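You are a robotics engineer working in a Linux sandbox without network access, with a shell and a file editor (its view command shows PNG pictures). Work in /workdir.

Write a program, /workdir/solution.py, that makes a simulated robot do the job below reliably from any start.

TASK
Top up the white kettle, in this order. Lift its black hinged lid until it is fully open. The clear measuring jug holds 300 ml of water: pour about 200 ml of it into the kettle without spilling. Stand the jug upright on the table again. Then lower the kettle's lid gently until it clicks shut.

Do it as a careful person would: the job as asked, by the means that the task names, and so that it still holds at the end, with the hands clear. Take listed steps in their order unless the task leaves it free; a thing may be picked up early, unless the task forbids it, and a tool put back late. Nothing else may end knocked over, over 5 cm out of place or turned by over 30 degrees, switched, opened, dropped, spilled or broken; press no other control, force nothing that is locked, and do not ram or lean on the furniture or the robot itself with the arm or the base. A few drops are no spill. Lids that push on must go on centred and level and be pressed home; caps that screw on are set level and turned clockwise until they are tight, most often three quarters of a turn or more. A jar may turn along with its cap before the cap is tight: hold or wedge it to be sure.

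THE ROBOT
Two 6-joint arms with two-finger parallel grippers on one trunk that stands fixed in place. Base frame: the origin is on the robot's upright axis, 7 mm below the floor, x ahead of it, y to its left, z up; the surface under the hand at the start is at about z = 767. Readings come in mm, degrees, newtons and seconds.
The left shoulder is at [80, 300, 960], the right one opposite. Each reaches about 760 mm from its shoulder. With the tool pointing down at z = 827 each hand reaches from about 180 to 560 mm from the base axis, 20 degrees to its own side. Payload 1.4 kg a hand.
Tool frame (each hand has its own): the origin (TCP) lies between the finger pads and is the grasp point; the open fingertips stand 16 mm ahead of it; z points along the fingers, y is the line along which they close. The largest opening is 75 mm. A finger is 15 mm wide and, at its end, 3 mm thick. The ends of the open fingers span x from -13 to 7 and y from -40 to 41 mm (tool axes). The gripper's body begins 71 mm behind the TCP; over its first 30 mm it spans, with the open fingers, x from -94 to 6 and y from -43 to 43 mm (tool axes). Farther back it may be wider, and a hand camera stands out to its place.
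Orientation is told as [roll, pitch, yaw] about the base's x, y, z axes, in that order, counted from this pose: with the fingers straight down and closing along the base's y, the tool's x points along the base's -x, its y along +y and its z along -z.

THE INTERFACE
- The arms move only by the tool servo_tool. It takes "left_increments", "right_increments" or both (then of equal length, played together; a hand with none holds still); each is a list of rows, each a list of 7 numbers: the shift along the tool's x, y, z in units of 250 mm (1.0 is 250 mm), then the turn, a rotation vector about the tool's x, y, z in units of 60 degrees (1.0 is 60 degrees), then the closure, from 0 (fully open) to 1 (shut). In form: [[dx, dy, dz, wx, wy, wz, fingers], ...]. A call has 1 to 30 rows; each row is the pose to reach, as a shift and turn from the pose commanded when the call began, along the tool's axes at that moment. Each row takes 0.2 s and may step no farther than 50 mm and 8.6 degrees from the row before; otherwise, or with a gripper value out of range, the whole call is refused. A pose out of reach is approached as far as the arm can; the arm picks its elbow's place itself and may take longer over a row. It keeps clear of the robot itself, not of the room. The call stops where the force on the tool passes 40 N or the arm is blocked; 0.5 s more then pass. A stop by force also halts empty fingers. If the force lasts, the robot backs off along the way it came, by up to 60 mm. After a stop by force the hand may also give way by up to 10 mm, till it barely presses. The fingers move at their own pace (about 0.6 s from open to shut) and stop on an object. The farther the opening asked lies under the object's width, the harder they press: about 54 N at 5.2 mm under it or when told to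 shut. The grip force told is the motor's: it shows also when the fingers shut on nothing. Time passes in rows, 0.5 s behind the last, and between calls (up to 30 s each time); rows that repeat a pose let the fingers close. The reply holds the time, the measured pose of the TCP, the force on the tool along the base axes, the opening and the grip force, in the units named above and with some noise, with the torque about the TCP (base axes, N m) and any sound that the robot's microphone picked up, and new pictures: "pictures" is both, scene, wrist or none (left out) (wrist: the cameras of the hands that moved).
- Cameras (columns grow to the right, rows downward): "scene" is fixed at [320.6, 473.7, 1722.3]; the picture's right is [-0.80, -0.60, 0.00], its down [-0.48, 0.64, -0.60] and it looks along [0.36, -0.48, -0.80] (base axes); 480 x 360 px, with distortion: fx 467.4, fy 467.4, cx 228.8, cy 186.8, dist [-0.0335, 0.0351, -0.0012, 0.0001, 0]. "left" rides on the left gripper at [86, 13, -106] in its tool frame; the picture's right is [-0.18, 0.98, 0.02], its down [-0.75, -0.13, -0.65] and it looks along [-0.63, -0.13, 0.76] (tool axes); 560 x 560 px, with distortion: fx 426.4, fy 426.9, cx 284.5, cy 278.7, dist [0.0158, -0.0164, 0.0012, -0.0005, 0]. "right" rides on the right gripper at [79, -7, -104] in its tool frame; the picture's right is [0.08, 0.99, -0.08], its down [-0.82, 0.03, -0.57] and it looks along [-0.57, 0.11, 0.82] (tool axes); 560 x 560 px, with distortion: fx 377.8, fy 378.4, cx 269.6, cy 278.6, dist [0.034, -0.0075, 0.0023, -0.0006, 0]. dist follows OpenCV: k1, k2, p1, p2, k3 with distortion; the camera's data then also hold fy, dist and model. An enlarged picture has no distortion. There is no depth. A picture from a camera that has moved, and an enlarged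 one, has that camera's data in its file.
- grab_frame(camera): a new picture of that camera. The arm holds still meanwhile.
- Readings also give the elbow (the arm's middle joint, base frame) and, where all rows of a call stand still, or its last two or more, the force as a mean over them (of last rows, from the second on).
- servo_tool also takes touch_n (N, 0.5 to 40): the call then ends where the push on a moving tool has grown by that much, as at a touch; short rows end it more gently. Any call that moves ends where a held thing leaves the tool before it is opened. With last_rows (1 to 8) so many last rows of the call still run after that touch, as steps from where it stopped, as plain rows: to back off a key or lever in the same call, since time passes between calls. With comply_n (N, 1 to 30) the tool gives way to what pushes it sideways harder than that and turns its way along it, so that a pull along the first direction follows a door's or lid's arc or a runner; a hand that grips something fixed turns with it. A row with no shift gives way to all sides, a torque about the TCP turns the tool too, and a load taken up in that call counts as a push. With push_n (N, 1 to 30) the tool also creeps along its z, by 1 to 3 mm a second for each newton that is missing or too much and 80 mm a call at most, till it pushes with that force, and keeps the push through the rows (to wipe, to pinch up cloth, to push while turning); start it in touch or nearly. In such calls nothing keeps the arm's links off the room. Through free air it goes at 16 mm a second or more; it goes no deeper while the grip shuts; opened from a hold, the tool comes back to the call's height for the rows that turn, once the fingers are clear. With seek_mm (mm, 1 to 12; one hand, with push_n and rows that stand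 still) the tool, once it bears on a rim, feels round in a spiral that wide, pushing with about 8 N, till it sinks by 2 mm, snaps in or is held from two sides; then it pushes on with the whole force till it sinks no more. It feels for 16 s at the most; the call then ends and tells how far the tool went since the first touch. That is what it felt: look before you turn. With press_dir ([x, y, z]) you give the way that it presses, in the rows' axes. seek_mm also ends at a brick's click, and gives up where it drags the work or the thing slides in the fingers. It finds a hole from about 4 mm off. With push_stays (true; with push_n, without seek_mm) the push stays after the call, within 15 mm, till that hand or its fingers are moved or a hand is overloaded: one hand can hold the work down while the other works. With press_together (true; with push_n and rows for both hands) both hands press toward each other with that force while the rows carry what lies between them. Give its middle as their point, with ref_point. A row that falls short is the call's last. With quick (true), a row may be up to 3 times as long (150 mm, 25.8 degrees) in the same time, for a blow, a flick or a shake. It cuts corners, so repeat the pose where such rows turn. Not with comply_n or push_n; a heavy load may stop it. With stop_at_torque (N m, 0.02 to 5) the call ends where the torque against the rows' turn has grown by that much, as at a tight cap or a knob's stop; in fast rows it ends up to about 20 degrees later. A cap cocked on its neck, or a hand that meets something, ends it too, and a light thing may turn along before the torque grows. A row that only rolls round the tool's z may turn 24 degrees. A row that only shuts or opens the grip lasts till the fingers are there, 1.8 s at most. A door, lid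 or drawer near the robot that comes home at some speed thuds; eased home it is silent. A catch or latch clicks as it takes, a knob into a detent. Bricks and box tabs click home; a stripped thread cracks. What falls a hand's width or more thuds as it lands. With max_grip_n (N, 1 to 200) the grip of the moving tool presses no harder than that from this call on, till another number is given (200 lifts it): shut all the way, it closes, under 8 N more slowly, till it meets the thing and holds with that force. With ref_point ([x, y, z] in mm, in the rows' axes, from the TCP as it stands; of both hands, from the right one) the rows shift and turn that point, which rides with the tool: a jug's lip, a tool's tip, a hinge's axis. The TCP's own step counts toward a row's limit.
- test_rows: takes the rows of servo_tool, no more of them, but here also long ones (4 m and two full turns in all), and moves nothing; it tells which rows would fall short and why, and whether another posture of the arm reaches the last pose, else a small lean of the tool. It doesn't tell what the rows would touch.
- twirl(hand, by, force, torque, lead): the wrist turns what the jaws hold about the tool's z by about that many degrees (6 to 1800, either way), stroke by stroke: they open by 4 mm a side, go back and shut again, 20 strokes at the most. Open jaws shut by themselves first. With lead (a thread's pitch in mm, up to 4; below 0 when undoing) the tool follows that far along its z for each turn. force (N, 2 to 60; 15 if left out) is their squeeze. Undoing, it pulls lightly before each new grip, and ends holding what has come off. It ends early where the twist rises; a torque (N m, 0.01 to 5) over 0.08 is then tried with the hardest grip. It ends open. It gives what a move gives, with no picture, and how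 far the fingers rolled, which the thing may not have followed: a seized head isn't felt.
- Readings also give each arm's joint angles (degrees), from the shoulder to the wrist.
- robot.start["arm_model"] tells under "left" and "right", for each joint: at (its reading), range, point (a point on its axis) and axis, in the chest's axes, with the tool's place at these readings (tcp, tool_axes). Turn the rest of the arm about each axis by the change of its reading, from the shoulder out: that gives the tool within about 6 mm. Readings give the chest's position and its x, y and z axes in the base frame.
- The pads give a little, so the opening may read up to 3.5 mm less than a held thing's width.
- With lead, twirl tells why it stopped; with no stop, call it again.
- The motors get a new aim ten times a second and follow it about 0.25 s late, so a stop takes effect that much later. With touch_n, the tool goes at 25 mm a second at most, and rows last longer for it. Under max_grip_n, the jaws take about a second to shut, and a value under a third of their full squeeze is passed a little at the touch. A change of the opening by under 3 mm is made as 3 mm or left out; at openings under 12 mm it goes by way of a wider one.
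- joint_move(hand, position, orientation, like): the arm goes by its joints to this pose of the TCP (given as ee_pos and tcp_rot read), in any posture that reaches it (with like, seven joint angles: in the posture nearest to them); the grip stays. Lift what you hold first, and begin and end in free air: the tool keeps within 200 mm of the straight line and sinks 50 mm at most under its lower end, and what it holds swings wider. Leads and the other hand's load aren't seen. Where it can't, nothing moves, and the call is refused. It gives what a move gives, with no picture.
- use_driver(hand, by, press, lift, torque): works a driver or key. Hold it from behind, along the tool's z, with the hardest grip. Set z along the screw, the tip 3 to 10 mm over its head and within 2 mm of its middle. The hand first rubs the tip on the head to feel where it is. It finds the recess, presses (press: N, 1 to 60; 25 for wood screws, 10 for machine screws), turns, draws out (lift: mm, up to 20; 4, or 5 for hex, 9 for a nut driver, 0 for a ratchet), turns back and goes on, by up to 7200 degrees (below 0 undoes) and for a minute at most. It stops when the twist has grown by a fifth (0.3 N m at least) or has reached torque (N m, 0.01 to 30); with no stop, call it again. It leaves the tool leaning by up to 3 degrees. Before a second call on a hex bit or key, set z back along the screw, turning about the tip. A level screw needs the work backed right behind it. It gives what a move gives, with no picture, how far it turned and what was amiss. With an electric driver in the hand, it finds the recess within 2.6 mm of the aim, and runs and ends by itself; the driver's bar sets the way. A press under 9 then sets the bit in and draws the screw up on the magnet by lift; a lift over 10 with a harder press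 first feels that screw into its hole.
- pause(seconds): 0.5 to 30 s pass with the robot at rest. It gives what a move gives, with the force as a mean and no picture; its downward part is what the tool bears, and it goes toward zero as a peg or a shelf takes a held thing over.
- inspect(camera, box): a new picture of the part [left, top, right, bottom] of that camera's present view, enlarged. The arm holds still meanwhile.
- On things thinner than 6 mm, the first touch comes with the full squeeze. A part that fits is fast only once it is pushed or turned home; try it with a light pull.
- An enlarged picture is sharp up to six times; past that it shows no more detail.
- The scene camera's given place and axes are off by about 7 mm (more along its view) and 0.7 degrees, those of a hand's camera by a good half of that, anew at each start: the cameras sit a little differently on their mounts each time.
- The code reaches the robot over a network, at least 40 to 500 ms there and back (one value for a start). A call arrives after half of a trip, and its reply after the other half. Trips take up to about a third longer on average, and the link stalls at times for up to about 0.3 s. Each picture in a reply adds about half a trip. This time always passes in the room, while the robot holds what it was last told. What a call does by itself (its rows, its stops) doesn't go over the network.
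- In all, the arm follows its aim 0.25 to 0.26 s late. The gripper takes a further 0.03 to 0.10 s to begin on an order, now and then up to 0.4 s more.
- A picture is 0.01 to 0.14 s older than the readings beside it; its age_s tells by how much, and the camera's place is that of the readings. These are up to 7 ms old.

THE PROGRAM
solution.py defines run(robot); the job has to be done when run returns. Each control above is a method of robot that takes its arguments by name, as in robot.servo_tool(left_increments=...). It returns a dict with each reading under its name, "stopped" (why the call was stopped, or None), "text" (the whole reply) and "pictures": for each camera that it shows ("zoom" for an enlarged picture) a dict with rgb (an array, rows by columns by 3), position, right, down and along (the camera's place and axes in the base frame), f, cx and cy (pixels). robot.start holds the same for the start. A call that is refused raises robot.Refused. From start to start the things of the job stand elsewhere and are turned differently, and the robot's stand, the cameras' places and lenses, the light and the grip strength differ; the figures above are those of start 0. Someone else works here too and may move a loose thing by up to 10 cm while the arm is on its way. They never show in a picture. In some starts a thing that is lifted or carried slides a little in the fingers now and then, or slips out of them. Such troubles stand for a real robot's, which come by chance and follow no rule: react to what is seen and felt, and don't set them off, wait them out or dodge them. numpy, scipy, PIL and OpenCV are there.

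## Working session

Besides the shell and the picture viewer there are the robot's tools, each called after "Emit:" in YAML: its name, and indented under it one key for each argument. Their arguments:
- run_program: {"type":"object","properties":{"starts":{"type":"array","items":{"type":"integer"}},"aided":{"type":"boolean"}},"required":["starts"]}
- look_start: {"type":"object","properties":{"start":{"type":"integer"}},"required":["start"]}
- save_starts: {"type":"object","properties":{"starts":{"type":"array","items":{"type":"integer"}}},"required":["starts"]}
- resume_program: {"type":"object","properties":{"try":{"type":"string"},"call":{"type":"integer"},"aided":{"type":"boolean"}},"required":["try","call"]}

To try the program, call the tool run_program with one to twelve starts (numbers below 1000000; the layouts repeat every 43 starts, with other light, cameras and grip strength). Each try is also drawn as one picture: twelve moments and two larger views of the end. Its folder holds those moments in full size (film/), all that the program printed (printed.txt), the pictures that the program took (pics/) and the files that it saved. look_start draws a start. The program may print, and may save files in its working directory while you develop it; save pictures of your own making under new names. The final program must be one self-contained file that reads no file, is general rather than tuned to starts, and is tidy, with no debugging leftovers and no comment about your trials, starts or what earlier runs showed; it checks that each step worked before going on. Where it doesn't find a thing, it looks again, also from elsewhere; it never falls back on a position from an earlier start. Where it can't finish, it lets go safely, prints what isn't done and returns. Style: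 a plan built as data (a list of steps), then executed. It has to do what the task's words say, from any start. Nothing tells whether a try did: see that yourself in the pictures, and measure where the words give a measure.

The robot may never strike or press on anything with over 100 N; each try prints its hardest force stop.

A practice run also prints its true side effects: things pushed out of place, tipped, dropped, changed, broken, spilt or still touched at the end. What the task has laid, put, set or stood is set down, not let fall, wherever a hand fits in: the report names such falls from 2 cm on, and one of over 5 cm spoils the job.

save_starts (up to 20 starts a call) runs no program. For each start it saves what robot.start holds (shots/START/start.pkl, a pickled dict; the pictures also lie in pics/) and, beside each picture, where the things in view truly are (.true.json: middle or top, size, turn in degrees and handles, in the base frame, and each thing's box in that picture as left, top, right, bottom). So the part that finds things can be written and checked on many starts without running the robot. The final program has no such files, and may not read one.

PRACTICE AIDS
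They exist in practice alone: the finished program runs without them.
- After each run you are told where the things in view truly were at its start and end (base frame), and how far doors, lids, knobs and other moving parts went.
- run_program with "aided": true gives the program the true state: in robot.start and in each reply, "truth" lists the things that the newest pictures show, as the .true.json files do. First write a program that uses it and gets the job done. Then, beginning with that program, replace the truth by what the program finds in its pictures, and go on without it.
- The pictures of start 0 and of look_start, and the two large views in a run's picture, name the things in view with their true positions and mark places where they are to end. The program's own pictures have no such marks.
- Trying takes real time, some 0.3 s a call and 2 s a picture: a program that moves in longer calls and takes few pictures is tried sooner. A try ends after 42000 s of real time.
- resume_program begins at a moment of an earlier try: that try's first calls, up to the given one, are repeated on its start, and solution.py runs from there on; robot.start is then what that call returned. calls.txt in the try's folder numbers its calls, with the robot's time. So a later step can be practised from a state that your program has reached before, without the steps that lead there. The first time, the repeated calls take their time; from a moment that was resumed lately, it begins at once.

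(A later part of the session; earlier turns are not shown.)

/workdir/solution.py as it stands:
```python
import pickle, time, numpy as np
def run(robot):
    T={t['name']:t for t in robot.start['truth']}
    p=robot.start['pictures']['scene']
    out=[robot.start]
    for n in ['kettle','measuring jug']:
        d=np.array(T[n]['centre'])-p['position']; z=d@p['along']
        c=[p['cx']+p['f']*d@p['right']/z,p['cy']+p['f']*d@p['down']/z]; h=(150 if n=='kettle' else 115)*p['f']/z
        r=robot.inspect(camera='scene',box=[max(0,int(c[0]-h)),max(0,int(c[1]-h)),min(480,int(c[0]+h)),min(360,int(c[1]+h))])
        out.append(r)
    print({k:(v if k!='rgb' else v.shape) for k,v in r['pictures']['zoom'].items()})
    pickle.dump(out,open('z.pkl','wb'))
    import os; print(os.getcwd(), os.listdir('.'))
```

```bash
cd /workdir; cat > dev/mont.py <<'E'
import sys
from PIL import Image
out=sys.argv[1]; cols=int(sys.argv[2]); w=int(sys.argv[3]); fs=sys.argv[4:]
ims=[Image.open(f).convert('RGB') for f in fs]
ims=[i.resize((w,int(w*i.height/i.width)),Image.LANCZOS) for i in ims]
h=max(i.height for i in ims)
M=Image.new('RGB',(w*cols,h*((len(ims)+cols-1)//cols)))
for k,i in enumerate(ims): M.paste(i,(w*(k%cols),h*(k//cols)))
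M.save(out)
E
ls runs/005_start3/pics runs/005_start3; python3 dev/mont.py dev/a.png 2 800 runs/005_start*/pics/*zoom.png
```

```text
runs/005_start3:
calls.txt
film
film.png
pics
printed.txt
solution.py
z.pkl

runs/005_start3/pics:
000_left.json
000_left.png
000_right.json
000_right.png
000_scene.json
000_scene.png
001_zoom.json
001_zoom.png
002_zoom.json
002_zoom.png
```

View /workdir/dev/a.png

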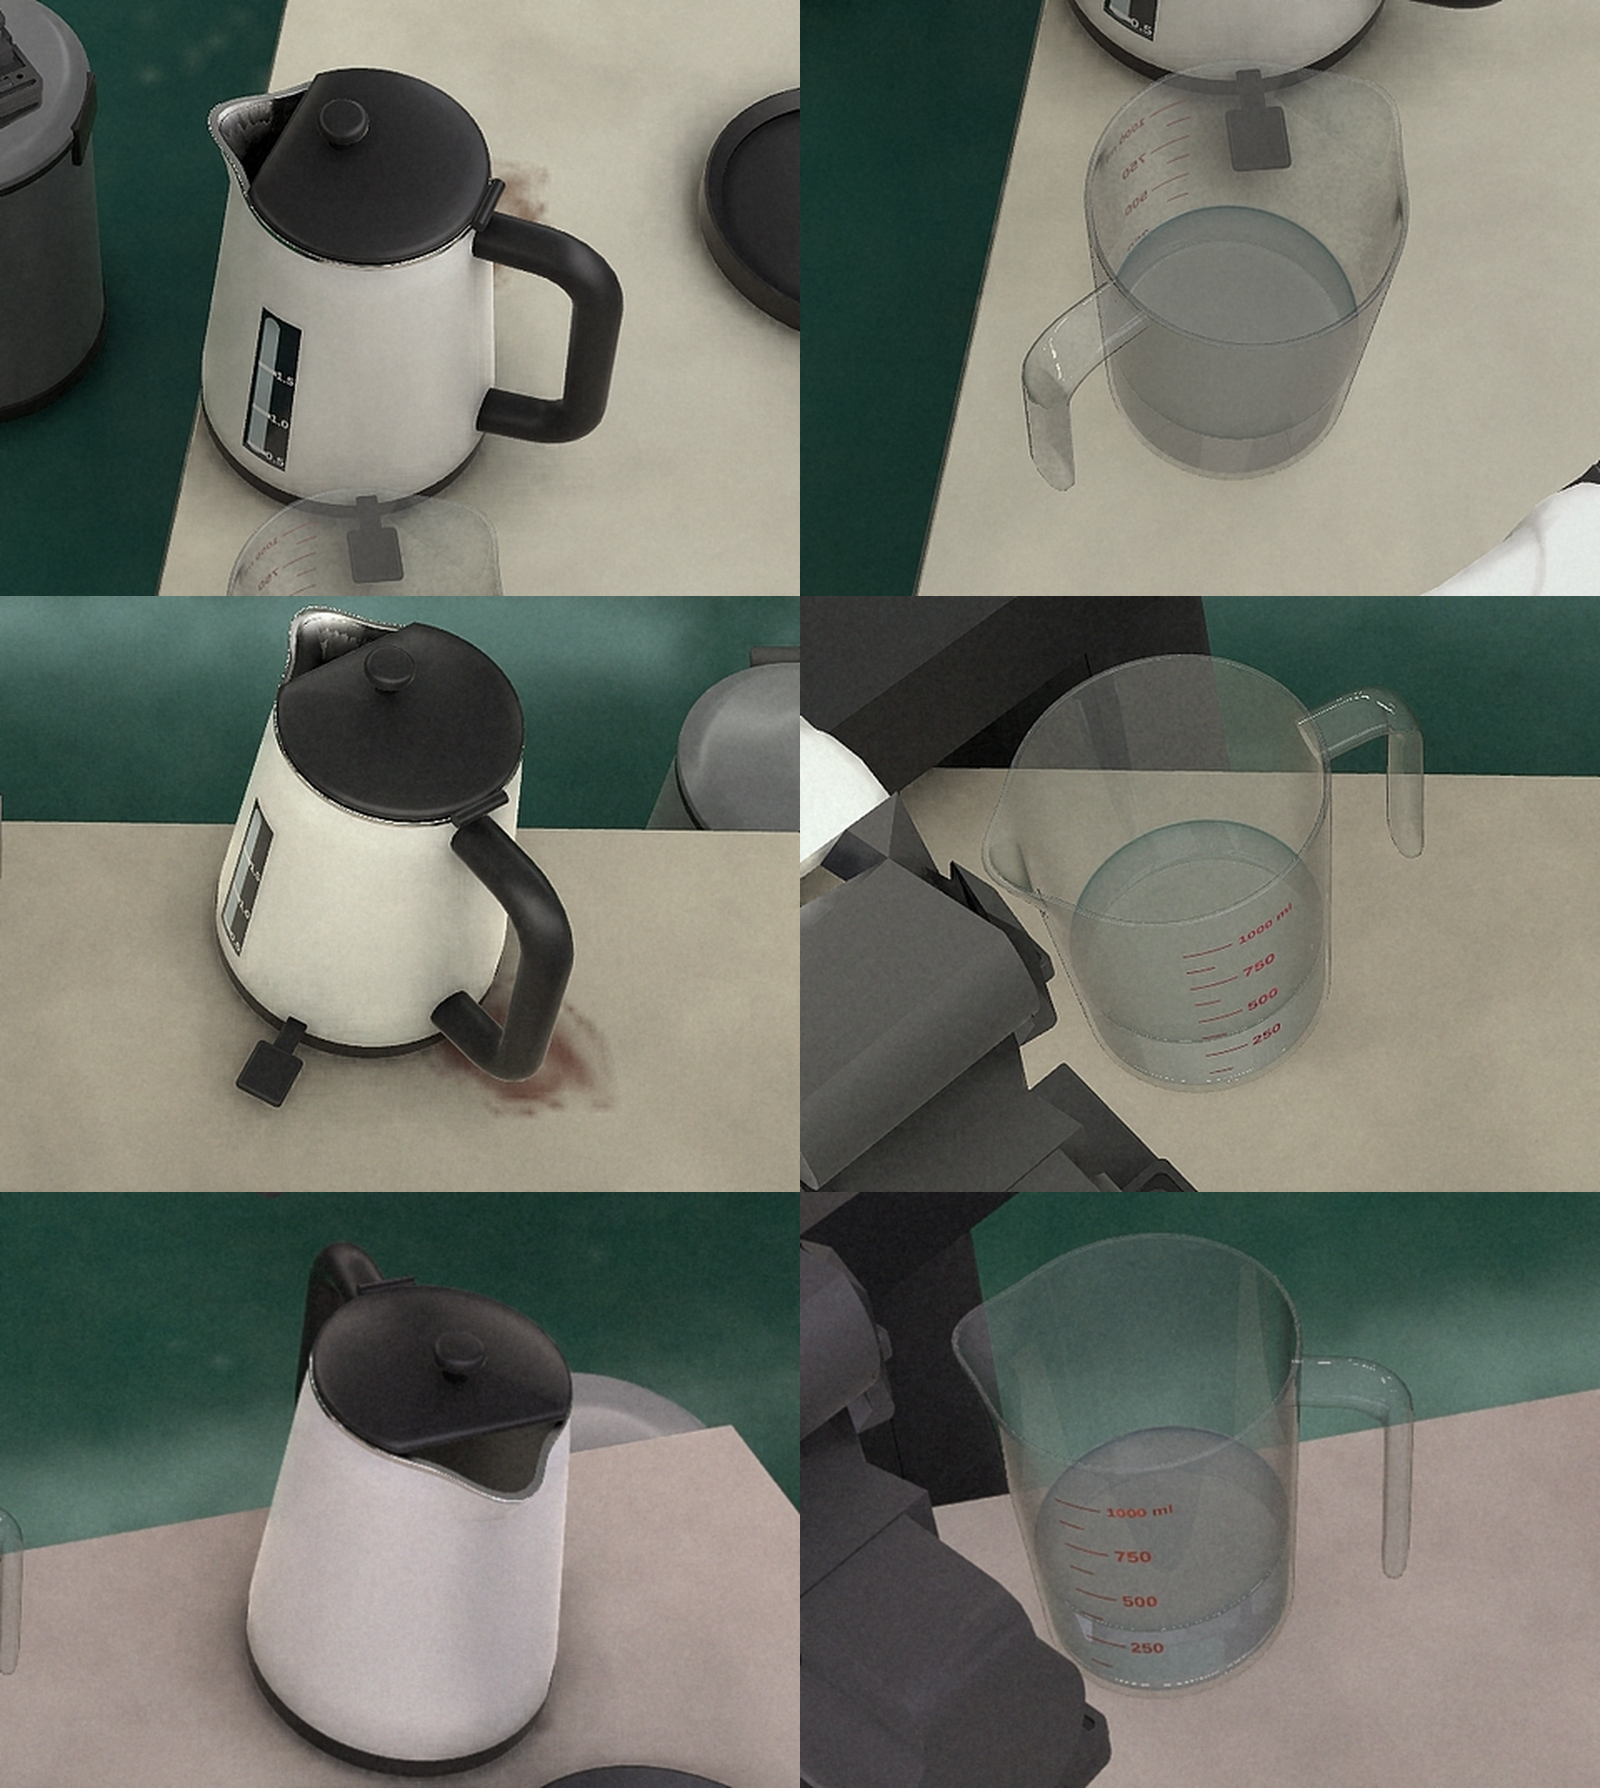

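```bash
cd /workdir; cat > dev/kin0.py <<'E'
import pickle,numpy as np
np.set_printoptions(precision=2,suppress=True,linewidth=160)
rows=[]
for s in range(60):
    d=pickle.load(open(f'shots/{s}/start.pkl','rb'))
    for h in ['left','right']:
        m=d['arm_model'][h];P=np.array(m['point']);A=np.array(m['axis']);R=np.array(m['tool_axes']).T;t=np.array(m['tcp'])
        # intersection of j5,j6
        k=np.linalg.lstsq(np.c_[A[5],-A[6]],P[6]-P[5],rcond=None)[0];c5=P[5]+k[0]*A[5]
        q=np.radians(m['at']); a=q[1]+q[3]; 
        f=P[4]-P[3]; fr=np.hypot(f[0],f[1])
        b=a+q[4]; g=c5-P[4]
        p=d['pictures'][h]
        cam=R.T@(p['position']-d[h+'_ee_pos'])
        rows.append([np.linalg.norm(P[3]-P[1]),fr*np.sin(a)+f[2]*np.cos(a),-fr*np.cos(a)+f[2]*np.sin(a),g[0]*np.sin(b)+g[2]*np.cos(b),-g[0]*np.cos(b)+g[2]*np.sin(b),*(R.T@(t-c5)),*(t+d['chest position']-d[h+'_ee_pos']),*d['chest position'],*cam,*(R.T@p['along']),p['f'],*np.abs(d[h+'_ee_pos']),*d[h+'_tcp_rot']])
r=np.array(rows)
for n,a,b,c,e in zip('L1 f1 f2 g1 g2 tx ty tz ex ey ez cx cy cz camx camy camz ax ay az f x y z r p y'.split(),r.mean(0),r.std(0),r.min(0),r.max(0)): print(n,np.array([a,b,c,e]))
E
python3 dev/kin0.py; python3 dev/mont.py dev/a.png 4 400 shots/{1,4,5,14,21,28,29,20}/pics/000_left.png shots/{2,11,23,36}/pics/000_right.png
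```

```text
L1 [264.     0.03 263.95 264.04]
f1 [245.     0.04 244.88 245.09]
f2 [60.    0.04 59.89 60.14]
g1 [74.    0.04 73.91 74.08]
g2 [-0.    0.04 -0.08  0.09]
tx [44.    0.04 43.91 44.09]
ty [-0.01  0.04 -0.1   0.09]
tz [166.31   0.04 166.22 166.39]
ex [ 0.01  0.15 -0.4   0.3 ]
ey [ 0.02  0.14 -0.4   0.4 ]
ez [-0.    0.14 -0.3   0.3 ]
cx [ 0.    0.12 -0.2   0.2 ]
cy [ 0.03  0.11 -0.3   0.2 ]
cz [960.     0.11 959.8  960.3 ]
camx [82.73  3.19 76.25 90.01]
camy [  0.1    8.61 -13.94  14.45]
camz [-106.35    1.85 -109.89 -102.26]
ax [-0.61  0.04 -0.68 -0.54]
ay [-0.    0.07 -0.13  0.13]
az [0.79 0.03 0.73 0.84]
f [403.74  29.1  348.7  470.8 ]
x [386.75  33.4  302.5  497.6 ]
y [302.77  17.17 296.9  410.3 ]
z [885.39   2.51 873.7  896.  ]
r [ 0.11  0.38 -0.5   0.7 ]
p [-0.03  0.39 -1.    1.2 ]
y [-0.06  0.4  -0.7   0.7 ]
```

View /workdir/dev/a.png

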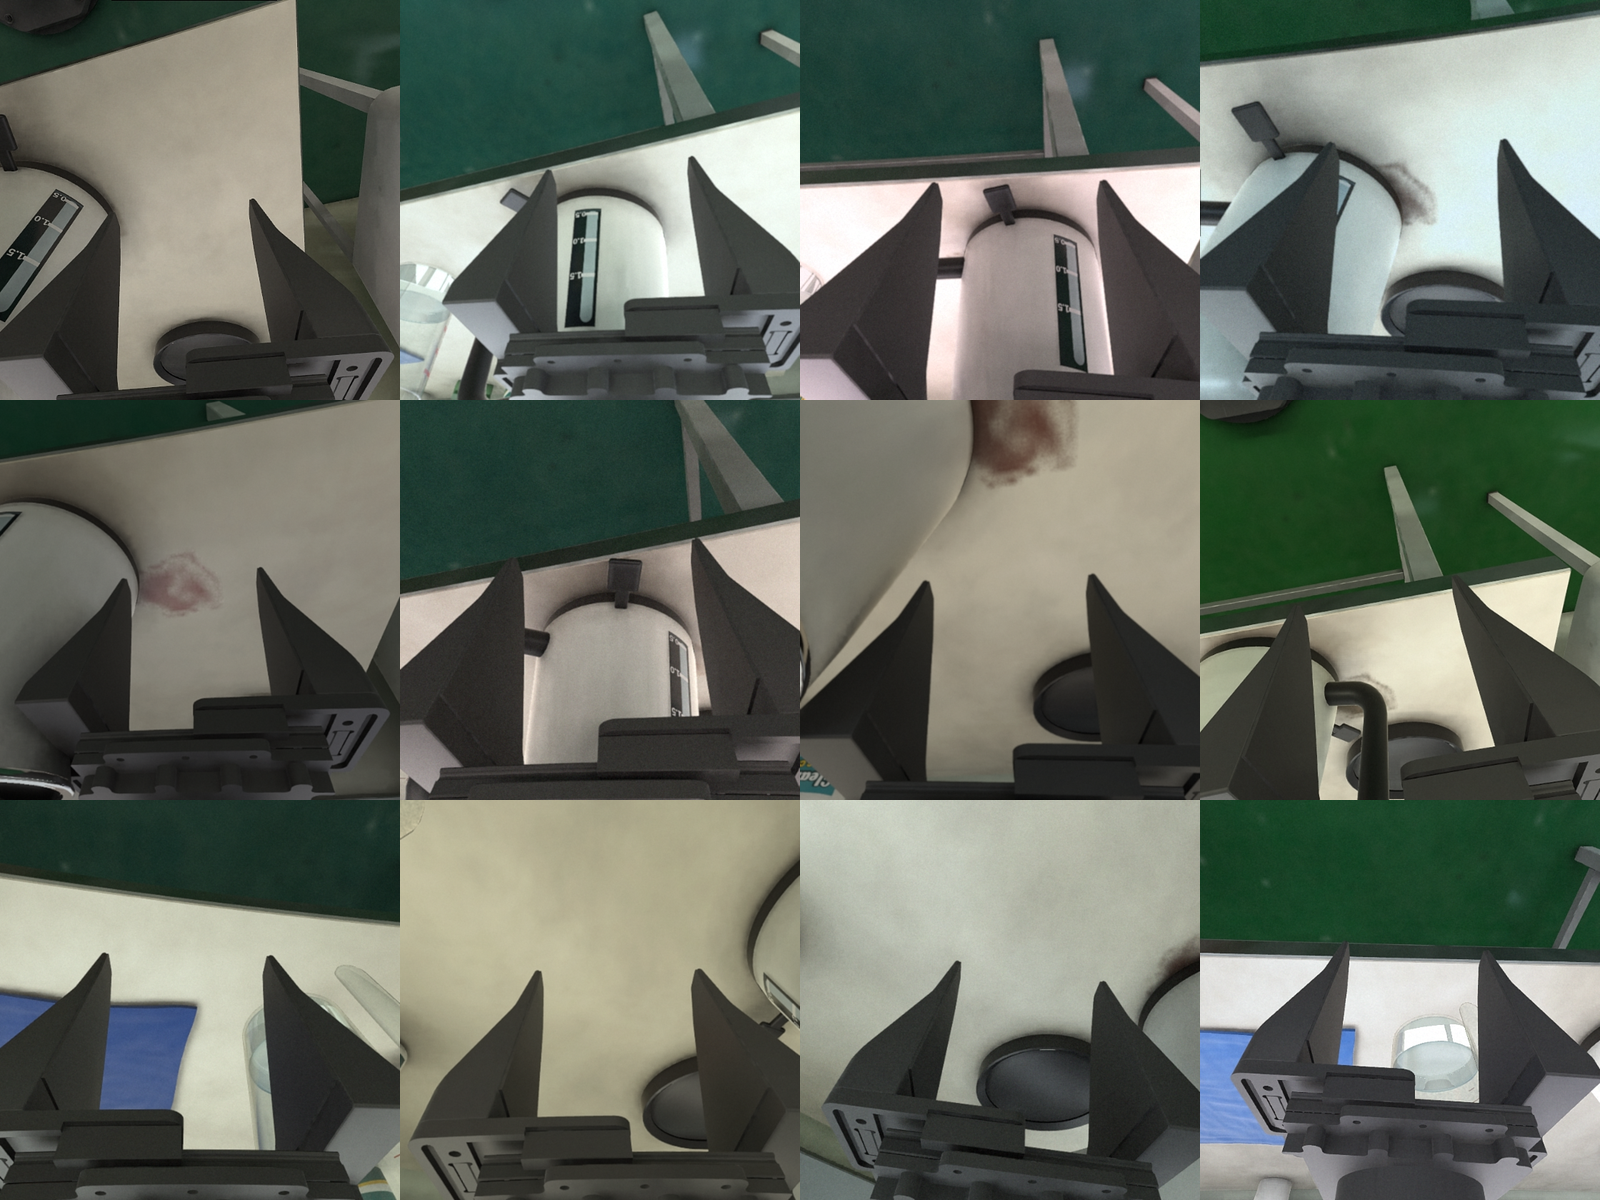

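```bash
cd /workdir; mkdir -p dev/src dev/exp; cat > dev/exp/base.py <<'E'
import numpy as np, cv2, pickle, time
from scipy.spatial.transform import Rotation
np.set_printoptions(precision=1,suppress=True,linewidth=160)
BASE={'left':np.array([60.,300,960]),'right':np.array([60.,-300,960])}
LO=np.radians([-140,-88,2,-88,-88,-118]);HI=np.radians([140,118,175,88,88,118])
def rot(v): return Rotation.from_rotvec(v).as_matrix()
def rvec(R): return Rotation.from_matrix(R).as_rotvec()
def pose(R=np.eye(3),p=(0,0,0)):
    R=np.asarray(R,float);p=np.asarray(p,float)
    T=np.zeros(np.broadcast_shapes(R.shape[:-2],p.shape[:-1])+(4,4));T[...,:3,:3]=R;T[...,:3,3]=p;T[...,3,3]=1;return T
inv=np.linalg.inv
def unit(v): v=np.asarray(v,float);return v/np.linalg.norm(v,axis=-1,keepdims=True)
def fk(hand,q):
    q=np.asarray(q,float);a=[q[...,i,None] for i in range(6)];Z=np.array([0,0,1.])
    r=np.cos(a[0])*[1,0,0]+np.sin(a[0])*[0,1,0];t=np.cross(Z,r)
    d=lambda x:np.sin(x)*r+np.cos(x)*Z
    sh=BASE[hand]+20*r;el=sh+264*d(a[1]);c4=el+245*d(a[1]+a[2])+60*d(a[1]+a[2]-np.pi/2)
    b=a[1]+a[2]+a[3];c5=c4+74*d(b);z=np.cos(a[4])*d(b)+np.sin(a[4])*t
    x0=d(b+np.pi/2);x=np.cos(a[5])*x0+np.sin(a[5])*np.cross(z,x0)
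    return pose(np.stack([x,np.cross(z,x),z],-1),c5+166.3*z+44*x)
def ik(hand,T):
    x,z=T[...,:3,0],T[...,:3,2];c5=T[...,:3,3]-166.3*z-44*x-BASE[hand]
    a1=np.arctan2(c5[...,1],c5[...,0]);c,s=np.cos(a1),np.sin(a1)
    b=np.arctan2(z[...,0]*c+z[...,1]*s,z[...,2]);b=np.where(b<-0.5,b+2*np.pi,b)
    a5=np.arcsin(np.clip(-z[...,0]*s+z[...,1]*c,-1,1))
    x0=np.stack([np.cos(b)*c,np.cos(b)*s,-np.sin(b)],-1)
    a6=np.arctan2((np.cross(z,x0)*x).sum(-1),(x0*x).sum(-1))
    r=np.hypot(c5[...,0],c5[...,1])-20-74*np.sin(b);h=c5[...,2]-74*np.cos(b)
    F=np.hypot(245,60);k=(r*r+h*h-264**2-F*F)/(2*264*F);e=np.arccos(np.clip(k,-1,1))
    q2=np.arctan2(r,h)-np.arctan2(F*np.sin(e),264+F*np.cos(e));q3=e+np.arctan2(60,245)
    q=np.stack([a1,q2,q3,b-q2-q3,a5,a6],-1)
    return q,np.degrees(np.minimum(np.minimum(q-LO,HI-q).min(-1),np.where(k<1,e/2,1-k)))
def read_pose(r,hand):
    return pose(Rotation.from_euler('xyz',r[hand+'_tcp_rot'],degrees=True).as_matrix()@np.diag([-1.,1,-1]),r[hand+'_ee_pos'])
def read_q(r,hand):
    j=r[hand+'_joint angles'];s=1 if hand=='left' else -1
    return np.radians([-s*j[0],j[1],j[3],j[4],s*(j[5]-90),-s*j[6]])
def aim(yaw,pitch,roll):
    "tool pointing at heading yaw, pitch below level, rolled"
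    y,p,r=np.radians([yaw,pitch,roll])
    return rot([0,0,y])@rot([0,p-np.pi/2,0])@np.diag([-1.,1,-1])@rot([0,0,r])
class Rec:
    def __init__(s,robot):
        s.r=robot;s.start=robot.start;s.Refused=robot.Refused;s.f=open('log.pkl','wb');s.t=open('log.txt','w');pickle.dump(('start',{},robot.start),s.f);s.n=0
    def log(s,*a): print(f'[{s.n}]',*a,file=s.t,flush=True)
    def __getattr__(s,k):
        def f(**kw):
            s.n+=1;r=getattr(s.r,k)(**kw);pickle.dump((k,kw,r),s.f);s.f.flush();return r
        return f
def load(path):
    f=open(path+'/log.pkl','rb');o=[]
    while True:
        try:o.append(pickle.load(f))
        except EOFError:return o
def diff(A,B): return np.r_[B[:3,3]-A[:3,3],np.degrees(rvec(B[:3,:3]@A[:3,:3].T))]
class Arm:
    def __init__(s,robot,hand):
        s.robot=robot;s.hand=hand;s.r=robot.start;s.cmd=read_pose(s.r,hand);s.grip=0.
    @property
    def T(s):return read_pose(s.r,s.hand)
    def follow(s,Ts,mm=30,deg=7,hold=0,**kw):
        rows=[];A=s.cmd
        for B in Ts:
            d=diff(A,B);n=max(1,int(np.ceil(max(np.linalg.norm(d[:3])/mm,np.linalg.norm(d[3:])/deg))))
            rows+=[pose(rot(np.radians(d[3:])*k/n)@A[:3,:3],A[:3,3]+d[:3]*k/n) for k in range(1,n+1)];A=B
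        rows+=[A]*hold
        pics=kw.pop('pictures',None)
        for i in range(0,len(rows),30):
            D=inv(s.cmd)@np.array(rows[i:i+30])
            inc=np.c_[D[:,:3,3]/250,np.degrees(rvec(D[:,:3,:3]))/60,np.full(len(D),s.grip)]
            if pics and i+30>=len(rows):kw['pictures']=pics
            s.r=s.robot.servo_tool(**{s.hand+'_increments':inc.tolist()},**kw)
            s.cmd=rows[i:i+30][-1]
            s.robot.log(s.hand,'t',s.r['time_s'],'at',s.T[:3,3],'lag',diff(s.cmd,s.T),'F',s.r[s.hand+'_ft_force'],'gap',s.r[s.hand+'_finger_gap'],s.r[s.hand+'_finger_force'],s.r['stopped'],{k:v for k,v in s.r.items() if k not in s.robot.start and k!='truth'})
            if s.r['stopped']:
                s.cmd=s.T;break
        return s.r
    def joints(s,q,**kw):
        q0=ik(s.hand,s.cmd)[0];n=int(np.ceil(np.degrees(np.abs(q-q0).max())/6))+1
        return s.follow(fk(s.hand,np.linspace(q0,q,n+1)[1:]),mm=45,deg=8.4,**kw)
def things(r): return {t['name']:t for t in r.get('truth',[])}
def zoom(robot,p,c,half,cam='scene'):
    d=np.array(c)-p['position']; z=d@p['along'];H,W=p['rgb'].shape[:2]
    c=[p['cx']+p['f']*d@p['right']/z,p['cy']+p['f']*d@p['down']/z]; h=min(half*p['f']/z,H/2);w=h*W/H
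    x=np.clip(c[0],w,W-w);y=np.clip(c[1],h,H-h)
    return robot.inspect(camera=cam,box=[int(x-w),int(y-h),int(x+w),int(y+h)])
E
cat > dev/exp/e1.py <<'E'
def run(robot):
    robot=Rec(robot);T=things(robot.start);p=robot.start['pictures']['scene']
    K=np.array(T['kettle']['centre']);J=np.array(T['measuring jug']['centre'])
    arms={h:Arm(robot,h) for h in BASE}
    rng=np.random.default_rng(int(p['position'][0]**2))
    home={}
    for h,a in arms.items():
        s=1 if h=='left' else -1
        a.follow([pose(p=[0,0,100])@a.cmd])
        q=ik(h,a.cmd)[0]; q[1]-=np.radians(25); a.joints(q)
        home[h]=np.radians([-s*10,-40,95,75,0,s*70])
        a.joints(home[h],pictures='wrist')
    robot.grab_frame(camera='scene')
    zoom(robot,p,K+[0,0,15],150);zoom(robot,p,J,120)
    for h,C in (('left',K+[0,0,60]),('right',J+[0,0,20])):
        a=arms[h];n=0
        cam=inv(read_pose(robot.start,h))@np.r_[robot.start['pictures'][h]['position'],1]
        for it in range(20000):
            az=np.degrees(np.arctan2(*(C-BASE[h])[1::-1]))
            R=aim(az+rng.uniform(-50,50),rng.uniform(15,75),rng.uniform(-110,110))
            v=R@unit([-0.3,0,1]);D=rng.uniform(280,480)
            X=pose(R,C-D*v-R@cam[:3]);q,m=ik(h,X)
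            if m<5 or X[2,3]<1080 or (X@cam)[2]<1090 or abs(q[0])>0.9: continue
            a.joints(q,pictures='wrist',hold=2);n+=1
            if n==2: zoom(robot,p,(X@[-20,0,-70,1])[:3],170)
            if n==4:break
        a.joints(home[h],pictures='wrist')
E
cat dev/exp/base.py dev/exp/e1.py > solution.py; cd dev/exp; python3 -c "
from base import *
for s in [0,5,29]:
  d=pickle.load(open(f'/workdir/shots/{s}/start.pkl','rb'))
  for h in BASE:
    T=read_pose(d,h);q=read_q(d,h);print(diff(T,fk(h,q)),np.degrees(ik(h,T)[0]-q),ik(h,T)[1])
q=np.radians([10,-40,95,75,30,70]);print(np.degrees(ik('left',fk('left',q))[0]));T=fk('left',np.radians([-10,-40,95,75,0,70]));print(T,T@[83,0,-106,1],T@[-.3,0,1,0])
"
```

```text
[ 0.1 -0.2  0.5 -0.   0.   0. ] [ 0.  -0.   0.1 -0.1  0.   0. ] 27.714019486132663
[ 0.3  0.1  0.3 -0.  -0.1 -0. ] [-0.   0.1  0.   0.   0.  -0. ] 28.366793870721633
[-0.1 -0.1 -0.1 -0.   0.   0. ] [ 0.   0.  -0.1  0.   0.   0. ] 33.76921275440195
[ 0.2 -0.1 -0.4 -0.  -0.  -0. ] [ 0.  -0.1  0.   0.1  0.   0. ] 28.24592712609584
[-0.3 -0.2 -0.5 -0.   0.1 -0. ] [ 0. -0. -0. -0.  0.  0.] 11.00375546733221
[-0.1  0.1 -0.1 -0.   0.   0.1] [-0.   0.  -0.   0.   0.   0.1] 28.365891202632913
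[ 10. -40.  95.  75.  30.  70.]
[[  -0.1    0.7    0.8  255.3]
 [   1.     0.2   -0.1  307.6]
 [  -0.3    0.7   -0.6 1185.9]
 [   0.     0.     0.     1. ]] [ 170.9  401.6 1232.3    1. ] [ 0.8 -0.4 -0.6  0. ]
```

Emit:
run_program:
  starts: [3,8,20,24,40,59]
  aided: true

```text
start 3: the program ran to its end; ended at 59 s after 21 calls; force stops 0; side effects: none; picture: runs/006_start3/film.png
truly, at the start (base frame, mm): kettle lid middle [595.0, 100.0, 960.0], turned to -0.0 degrees (shut 0.0, open 82.0); measuring jug middle [463.0, -69.0, 834.0], turned -173.0 degrees; kettle middle [610.0, 76.0, 859.0], turned -57.0 degrees; microfibre cloth middle [340.0, -450.0, 764.0], its own corners [[332.0, -214.0, 765.0], [112.0, -451.0, 766.0], [345.0, -675.0, 764.0], [565.0, -438.0, 764.0]], 100% lying open; kettle switch middle [541.0, 4.0, 783.0], turned to -0.0 degrees (shut 0.0, open 14.0); spray bottle middle [797.0, -272.0, 896.0], turned -176.0 degrees
truly, at the end (base frame, mm): kettle lid middle [595.0, 100.0, 960.0], turned to -0.0 degrees (shut 0.0, open 82.0); measuring jug middle [463.0, -69.0, 834.0], turned -173.0 degrees; kettle middle [610.0, 76.0, 859.0], turned -57.0 degrees
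truly, parts that move: kettle lid turns from 0 (shut) to 82 (open) degrees: -0 at the start, -0 to -0 on the way, -0 at the end; kettle switch turns from 0 (shut) to 14 (open) degrees: -0 at the start, -0 to -0 on the way, -0 at the end; spray bottle trigger turns from 0 (shut) to 20 (open) degrees: -0 at the start, -0 to -0 on the way, -0 at the end

start 8: the program ran to its end; ended at 68 s after 22 calls; force stops 0; side effects: none; picture: runs/006_start8/film.png
truly, at the start (base frame, mm): kettle lid middle [516.0, 92.0, 959.0], turned to -0.0 degrees (shut 0.0, open 82.0); measuring jug middle [597.0, -263.0, 833.0], turned 63.0 degrees; kettle middle [513.0, 120.0, 858.0], turned 97.0 degrees; tea table top top [619.0, -614.0, 760.0], turned -6.0 degrees; kettle switch middle [606.0, 156.0, 782.0], turned to -0.0 degrees (shut 0.0, open 14.0); microfibre cloth middle [524.0, -565.0, 763.0], its own corners [[378.0, -379.0, 764.0], [342.0, -701.0, 765.0], [662.0, -743.0, 763.0], [698.0, -422.0, 763.0]], 100% lying open; kettle base middle [741.0, 186.0, 772.0], turned -37.0 degrees; spray bottle middle [829.0, -197.0, 904.0], turned -141.0 degrees
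truly, at the end (base frame, mm): kettle lid middle [516.0, 92.0, 959.0], turned to -0.0 degrees (shut 0.0, open 82.0); measuring jug middle [597.0, -263.0, 833.0], turned 63.0 degrees; kettle middle [513.0, 120.0, 858.0], turned 97.0 degrees; tea table top top [619.0, -614.0, 760.0], turned -6.0 degrees
truly, parts that move: kettle lid turns from 0 (shut) to 82 (open) degrees: -0 at the start, -0 to -0 on the way, -0 at the end; kettle switch turns from 0 (shut) to 14 (open) degrees: -0 at the start, -0 to -0 on the way, -0 at the end; spray bottle trigger turns from 0 (shut) to 20 (open) degrees: -0 at the start, -0 to -0 on the way, -0 at the end

start 20: the program ran to its end; ended at 68 s after 23 calls; force stops 0; side effects: none; picture: runs/006_start20/film.png
truly, at the start (base frame, mm): kettle lid middle [479.0, 139.0, 951.0], turned to -0.0 degrees (shut 0.0, open 82.0); measuring jug middle [557.0, -86.0, 824.0], turned 95.0 degrees; kettle middle [476.0, 167.0, 850.0], turned 96.0 degrees; tea table top top [738.0, -535.0, 752.0], turned -2.0 degrees; kettle switch middle [570.0, 201.0, 774.0], turned to -0.0 degrees (shut 0.0, open 14.0); microfibre cloth middle [640.0, -493.0, 755.0], its own corners [[479.0, -320.0, 756.0], [468.0, -643.0, 757.0], [791.0, -660.0, 755.0], [802.0, -337.0, 755.0]], 100% lying open; kettle base middle [693.0, 260.0, 763.0], turned -100.0 degrees; spray bottle middle [768.0, -89.0, 881.0], turned -82.0 degrees
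truly, at the end (base frame, mm): kettle lid middle [479.0, 139.0, 951.0], turned to -0.0 degrees (shut 0.0, open 82.0); measuring jug middle [557.0, -86.0, 824.0], turned 95.0 degrees; kettle middle [476.0, 167.0, 850.0], turned 96.0 degrees; tea table top top [738.0, -535.0, 752.0], turned -2.0 degrees
truly, parts that move: kettle lid turns from 0 (shut) to 82 (open) degrees: -0 at the start, -0 to -0 on the way, -0 at the end; kettle switch turns from 0 (shut) to 14 (open) degrees: -0 at the start, -0 to -0 on the way, -0 at the end; spray bottle trigger turns from 0 (shut) to 20 (open) degrees: -0 at the start, -0 to -0 on the way, -0 at the end

start 24: the program ran to its end; ended at 66 s after 23 calls; force stops 0; side effects: none; picture: runs/006_start24/film.png
truly, at the start (base frame, mm): kettle lid middle [618.0, 84.0, 953.0], turned to -0.0 degrees (shut 0.0, open 82.0); measuring jug middle [607.0, -145.0, 827.0], turned 124.0 degrees; kettle middle [592.0, 94.0, 852.0], turned 160.0 degrees; kettle switch middle [603.0, 193.0, 777.0], turned to -0.0 degrees (shut 0.0, open 14.0); microfibre cloth middle [644.0, -506.0, 757.0], its own corners [[479.0, -336.0, 758.0], [476.0, -659.0, 760.0], [799.0, -669.0, 758.0], [802.0, -345.0, 758.0]], 100% lying open
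truly, at the end (base frame, mm): kettle lid middle [618.0, 84.0, 953.0], turned to -0.0 degrees (shut 0.0, open 82.0); measuring jug middle [607.0, -145.0, 827.0], turned 124.0 degrees; kettle middle [592.0, 94.0, 852.0], turned 160.0 degrees; tea table top top [743.0, -545.0, 755.0], turned 0.0 degrees
truly, parts that move: kettle lid turns from 0 (shut) to 82 (open) degrees: -0 at the start, -0 to -0 on the way, -0 at the end; kettle switch turns from 0 (shut) to 14 (open) degrees: -0 at the start, -0 to -0 on the way, -0 at the end

start 40: the program ran to its end; ended at 59 s after 21 calls; force stops 0; side effects: none; picture: runs/006_start40/film.png
truly, at the start (base frame, mm): kettle lid middle [498.0, 86.0, 960.0], turned to -0.0 degrees (shut 0.0, open 82.0); measuring jug middle [313.0, -117.0, 834.0], turned 73.0 degrees; kettle middle [525.0, 77.0, 859.0], turned -16.0 degrees; spray bottle middle [582.0, -383.0, 889.0], turned -124.0 degrees; kettle switch middle [521.0, -22.0, 783.0], turned to -0.0 degrees (shut 0.0, open 14.0); microfibre cloth middle [161.0, -485.0, 764.0], its own corners [[173.0, -249.0, 765.0], [-66.0, -467.0, 766.0], [147.0, -710.0, 764.0], [386.0, -492.0, 764.0]], 100% lying open; sponge middle [538.0, -592.0, 778.0]
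truly, at the end (base frame, mm): kettle lid middle [498.0, 86.0, 960.0], turned to -0.0 degrees (shut 0.0, open 82.0); measuring jug middle [313.0, -117.0, 834.0], turned 73.0 degrees; kettle middle [525.0, 77.0, 859.0], turned -16.0 degrees; spray bottle trigger middle [602.0, -355.0, 975.0], turned to -0.0 degrees (shut 0.0, open 20.0)
truly, parts that move: kettle lid turns from 0 (shut) to 82 (open) degrees: -0 at the start, -0 to -0 on the way, -0 at the end; kettle switch turns from 0 (shut) to 14 (open) degrees: -0 at the start, -0 to -0 on the way, -0 at the end; spray bottle trigger turns from 0 (shut) to 20 (open) degrees: -0 at the start, -0 to -0 on the way, -0 at the end

start 59: the program ran to its end; ended at 67 s after 22 calls; force stops 0; side effects: none; picture: runs/006_start59/film.png
truly, at the start (base frame, mm): kettle lid middle [578.0, 100.0, 961.0], turned to -0.0 degrees (shut 0.0, open 82.0); measuring jug middle [372.0, -88.0, 835.0], turned 31.0 degrees; kettle middle [556.0, 118.0, 860.0], turned 142.0 degrees; spray bottle middle [543.0, -352.0, 895.0], turned -135.0 degrees; kettle switch middle [597.0, 209.0, 784.0], turned to -0.0 degrees (shut 0.0, open 14.0); microfibre cloth middle [245.0, -533.0, 765.0], its own corners [[228.0, -297.0, 766.0], [17.0, -543.0, 767.0], [258.0, -758.0, 766.0], [469.0, -513.0, 765.0]], 100% lying open
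truly, at the end (base frame, mm): kettle lid middle [578.0, 100.0, 961.0], turned to -0.0 degrees (shut 0.0, open 82.0); measuring jug middle [372.0, -88.0, 835.0], turned 31.0 degrees; kettle middle [556.0, 118.0, 860.0], turned 142.0 degrees; spray bottle trigger middle [568.0, -326.0, 984.0], turned to -0.0 degrees (shut 0.0, open 20.0); spray bottle middle [543.0, -352.0, 895.0], turned -135.0 degrees
truly, parts that move: kettle lid turns from 0 (shut) to 82 (open) degrees: -0 at the start, -0 to -0 on the way, -0 at the end; kettle switch turns from 0 (shut) to 14 (open) degrees: -0 at the start, -0 to -0 on the way, -0 at the end; spray bottle trigger turns from 0 (shut) to 20 (open) degrees: -0 at the start, -0 to -0 on the way, -0 at the end
```

```bash
cd /workdir; cat runs/006_start8/log.txt | cut -c1-220; ls runs/006_start8/pics/*.png; python3 dev/mont.py dev/a.png 5 380 $(ls runs/006_start8/pics/*.png | tail -n +4)
```

```text
[1] left t 1.5 at [395.2 301.7 981.7] lag [-2.4 -0.1 -3.9  0.   0.6  0. ] F [-1.0, 0.9, -2.8] gap 75.0 0.1 None {"left joints allow a turn about the tool's z of": [120.0, -120.0]}
[2] left t 3.5 at [ 357.3  301.6 1112.8] lag [ 0.3 -0.1 -4.6 -0.   0.6  0. ] F [1.7, 1.0, -0.5] gap 75.0 0.0 None {"left joints allow a turn about the tool's z of": [120.0, -120.0]}
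[3] left t 6.9 at [ 253.8  308.4 1185.5] lag [-1.5  0.8 -0.4 -0.1  0.3  0.2] F [-0.3, 0.2, 2.6] gap 75.0 0.2 None {"left joints allow a turn about the tool's z of": [40.0, -230.0]}
[4] right t 8.6 at [ 395.  -302.6  980.3] lag [-2.6  0.6 -4.3 -0.   0.8  0. ] F [-4.1, -0.3, -3.4] gap 75.0 0.0 None {"right joints allow a turn about the tool's z of": [120.0, -120.0]}
[5] right t 10.6 at [ 358.2 -302.4 1115.9] lag [ 0.8  0.6 -0.6 -0.1  0.5 -0.1] F [3.8, 0.9, 4.6] gap 75.0 0.0 None {"right joints allow a turn about the tool's z of": [120.0, -120.0]}
[6] right t 14.0 at [ 255.  -307.8 1184.4] lag [-0.3 -0.2 -1.5  0.2  0.4 -0.5] F [0.0, -2.6, 1.7] gap 75.0 0.1 None {"right joints allow a turn about the tool's z of": [230.0, -40.0]}
[10] left t 21.8 at [ 308.4  210.3 1141.7] lag [-0.5 -0.7  0.5  0.4 -0.  -0.1] F [0.1, -0.6, 1.3] gap 75.0 0.0 None {'left_mean force': [-0.52, -1.01, 1.78], 'right_mean force': [0.41, -1.15, 0.92], "left joints allow a 
[11] left t 24.9 at [ 375.9  104.4 1117. ] lag [-0.9  0.4 -0.9 -0.4 -0.2 -0.4] F [-2.4, 2.2, -4.6] gap 75.0 0.1 None {'left_mean force': [-2.76, 2.67, -4.63], 'right_mean force': [0.63, -1.11, 0.86], "left joints allow a
[13] left t 29.9 at [ 414.2  105.7 1085.7] lag [-0.7  1.   1.5 -0.7 -0.4  0.4] F [-4.0, 3.1, -4.1] gap 75.0 0.1 None {'left_mean force': [-4.69, 4.12, -4.49], 'right_mean force': [0.91, -1.19, 0.63], "left joints allow a
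[14] left t 35.4 at [ 361.   264.6 1109.1] lag [-0.7  0.3  0.2  0.1  0.7  0.3] F [1.4, -0.6, 2.3] gap 75.0 0.0 None {'left_mean force': [1.84, -0.99, 3.34], 'right_mean force': [0.35, -1.47, 1.07], "left joints allow a t
[15] left t 37.7 at [ 257.3  306.8 1184. ] lag [ 2.  -0.8 -1.9 -0.1 -0.3 -0.4] F [1.5, 3.8, -4.2] gap 75.0 0.1 None {"left joints allow a turn about the tool's z of": [40.0, -230.0]}
[16] right t 44.0 at [ 406.9 -150.4 1090.6] lag [-1.5 -0.4  0.7  0.3  0.   0.5] F [-0.6, -1.2, -2.0] gap 75.0 0.1 None {'left_mean force': [0.96, 2.44, -2.28], 'right_mean force': [-0.79, -1.81, -1.13], "right joints all
[17] right t 48.8 at [ 386.6 -354.3 1109.6] lag [ 1.3 -0.6 -5.7  0.1  0.9 -0.3] F [0.5, 1.1, -2.3] gap 75.0 0.0 None {'left_mean force': [0.7, 2.21, -2.29], 'right_mean force': [-0.22, 0.95, -2.56], "right joints allow a
[19] right t 55.3 at [ 469.6 -217.1 1092.5] lag [-0.5  0.5 -3.4  0.   0.7  0.2] F [3.2, 0.5, 2.8] gap 75.0 0.1 None {'left_mean force': [0.65, 2.2, -2.12], 'right_mean force': [4.67, 0.28, 3.72], "right joints allow a tu
[20] right t 62.2 at [ 403.1 -355.6 1100.5] lag [ 1.8 -0.1 -3.2 -0.   0.5 -0.1] F [2.7, -0.5, 1.8] gap 75.0 0.0 None {"right joints allow a turn about the tool's z of": [190.0, -50.0]}
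[21] right t 65.0 at [ 417.6 -375.2 1122.7] lag [ 1.3 -0.7 -3.2 -0.1  0.6 -0.3] F [0.7, 0.7, -1.6] gap 75.0 0.0 None {'left_mean force': [0.6, 2.4, -2.08], 'right_mean force': [0.08, 0.55, -1.09], "right joints allow a t
[22] right t 67.7 at [ 257.5 -307.9 1186.9] lag [ 2.2 -0.3  1.  -0.1 -0.2  0.4] F [0.4, -3.5, -1.6] gap 75.0 0.1 None {"right joints allow a turn about the tool's z of": [230.0, -40.0]}
runs/006_start8/pics/000_left.png
runs/006_start8/pics/000_right.png
runs/006_start8/pics/000_scene.png
runs/006_start8/pics/003_left.png
runs/006_start8/pics/007_right.png
runs/006_start8/pics/009_scene.png
runs/006_start8/pics/010_zoom.png
runs/006_start8/pics/011_zoom.png
runs/006_start8/pics/012_left.png
runs/006_start8/pics/014_left.png
runs/006_start8/pics/015_zoom.png
runs/006_start8/pics/016_left.png
runs/006_start8/pics/018_left.png
runs/006_start8/pics/020_left.png
runs/006_start8/pics/021_right.png
runs/006_start8/pics/023_right.png
runs/006_start8/pics/024_zoom.png
runs/006_start8/pics/026_right.png
runs/006_start8/pics/030_right.png
runs/006_start8/pics/031_right.png
```

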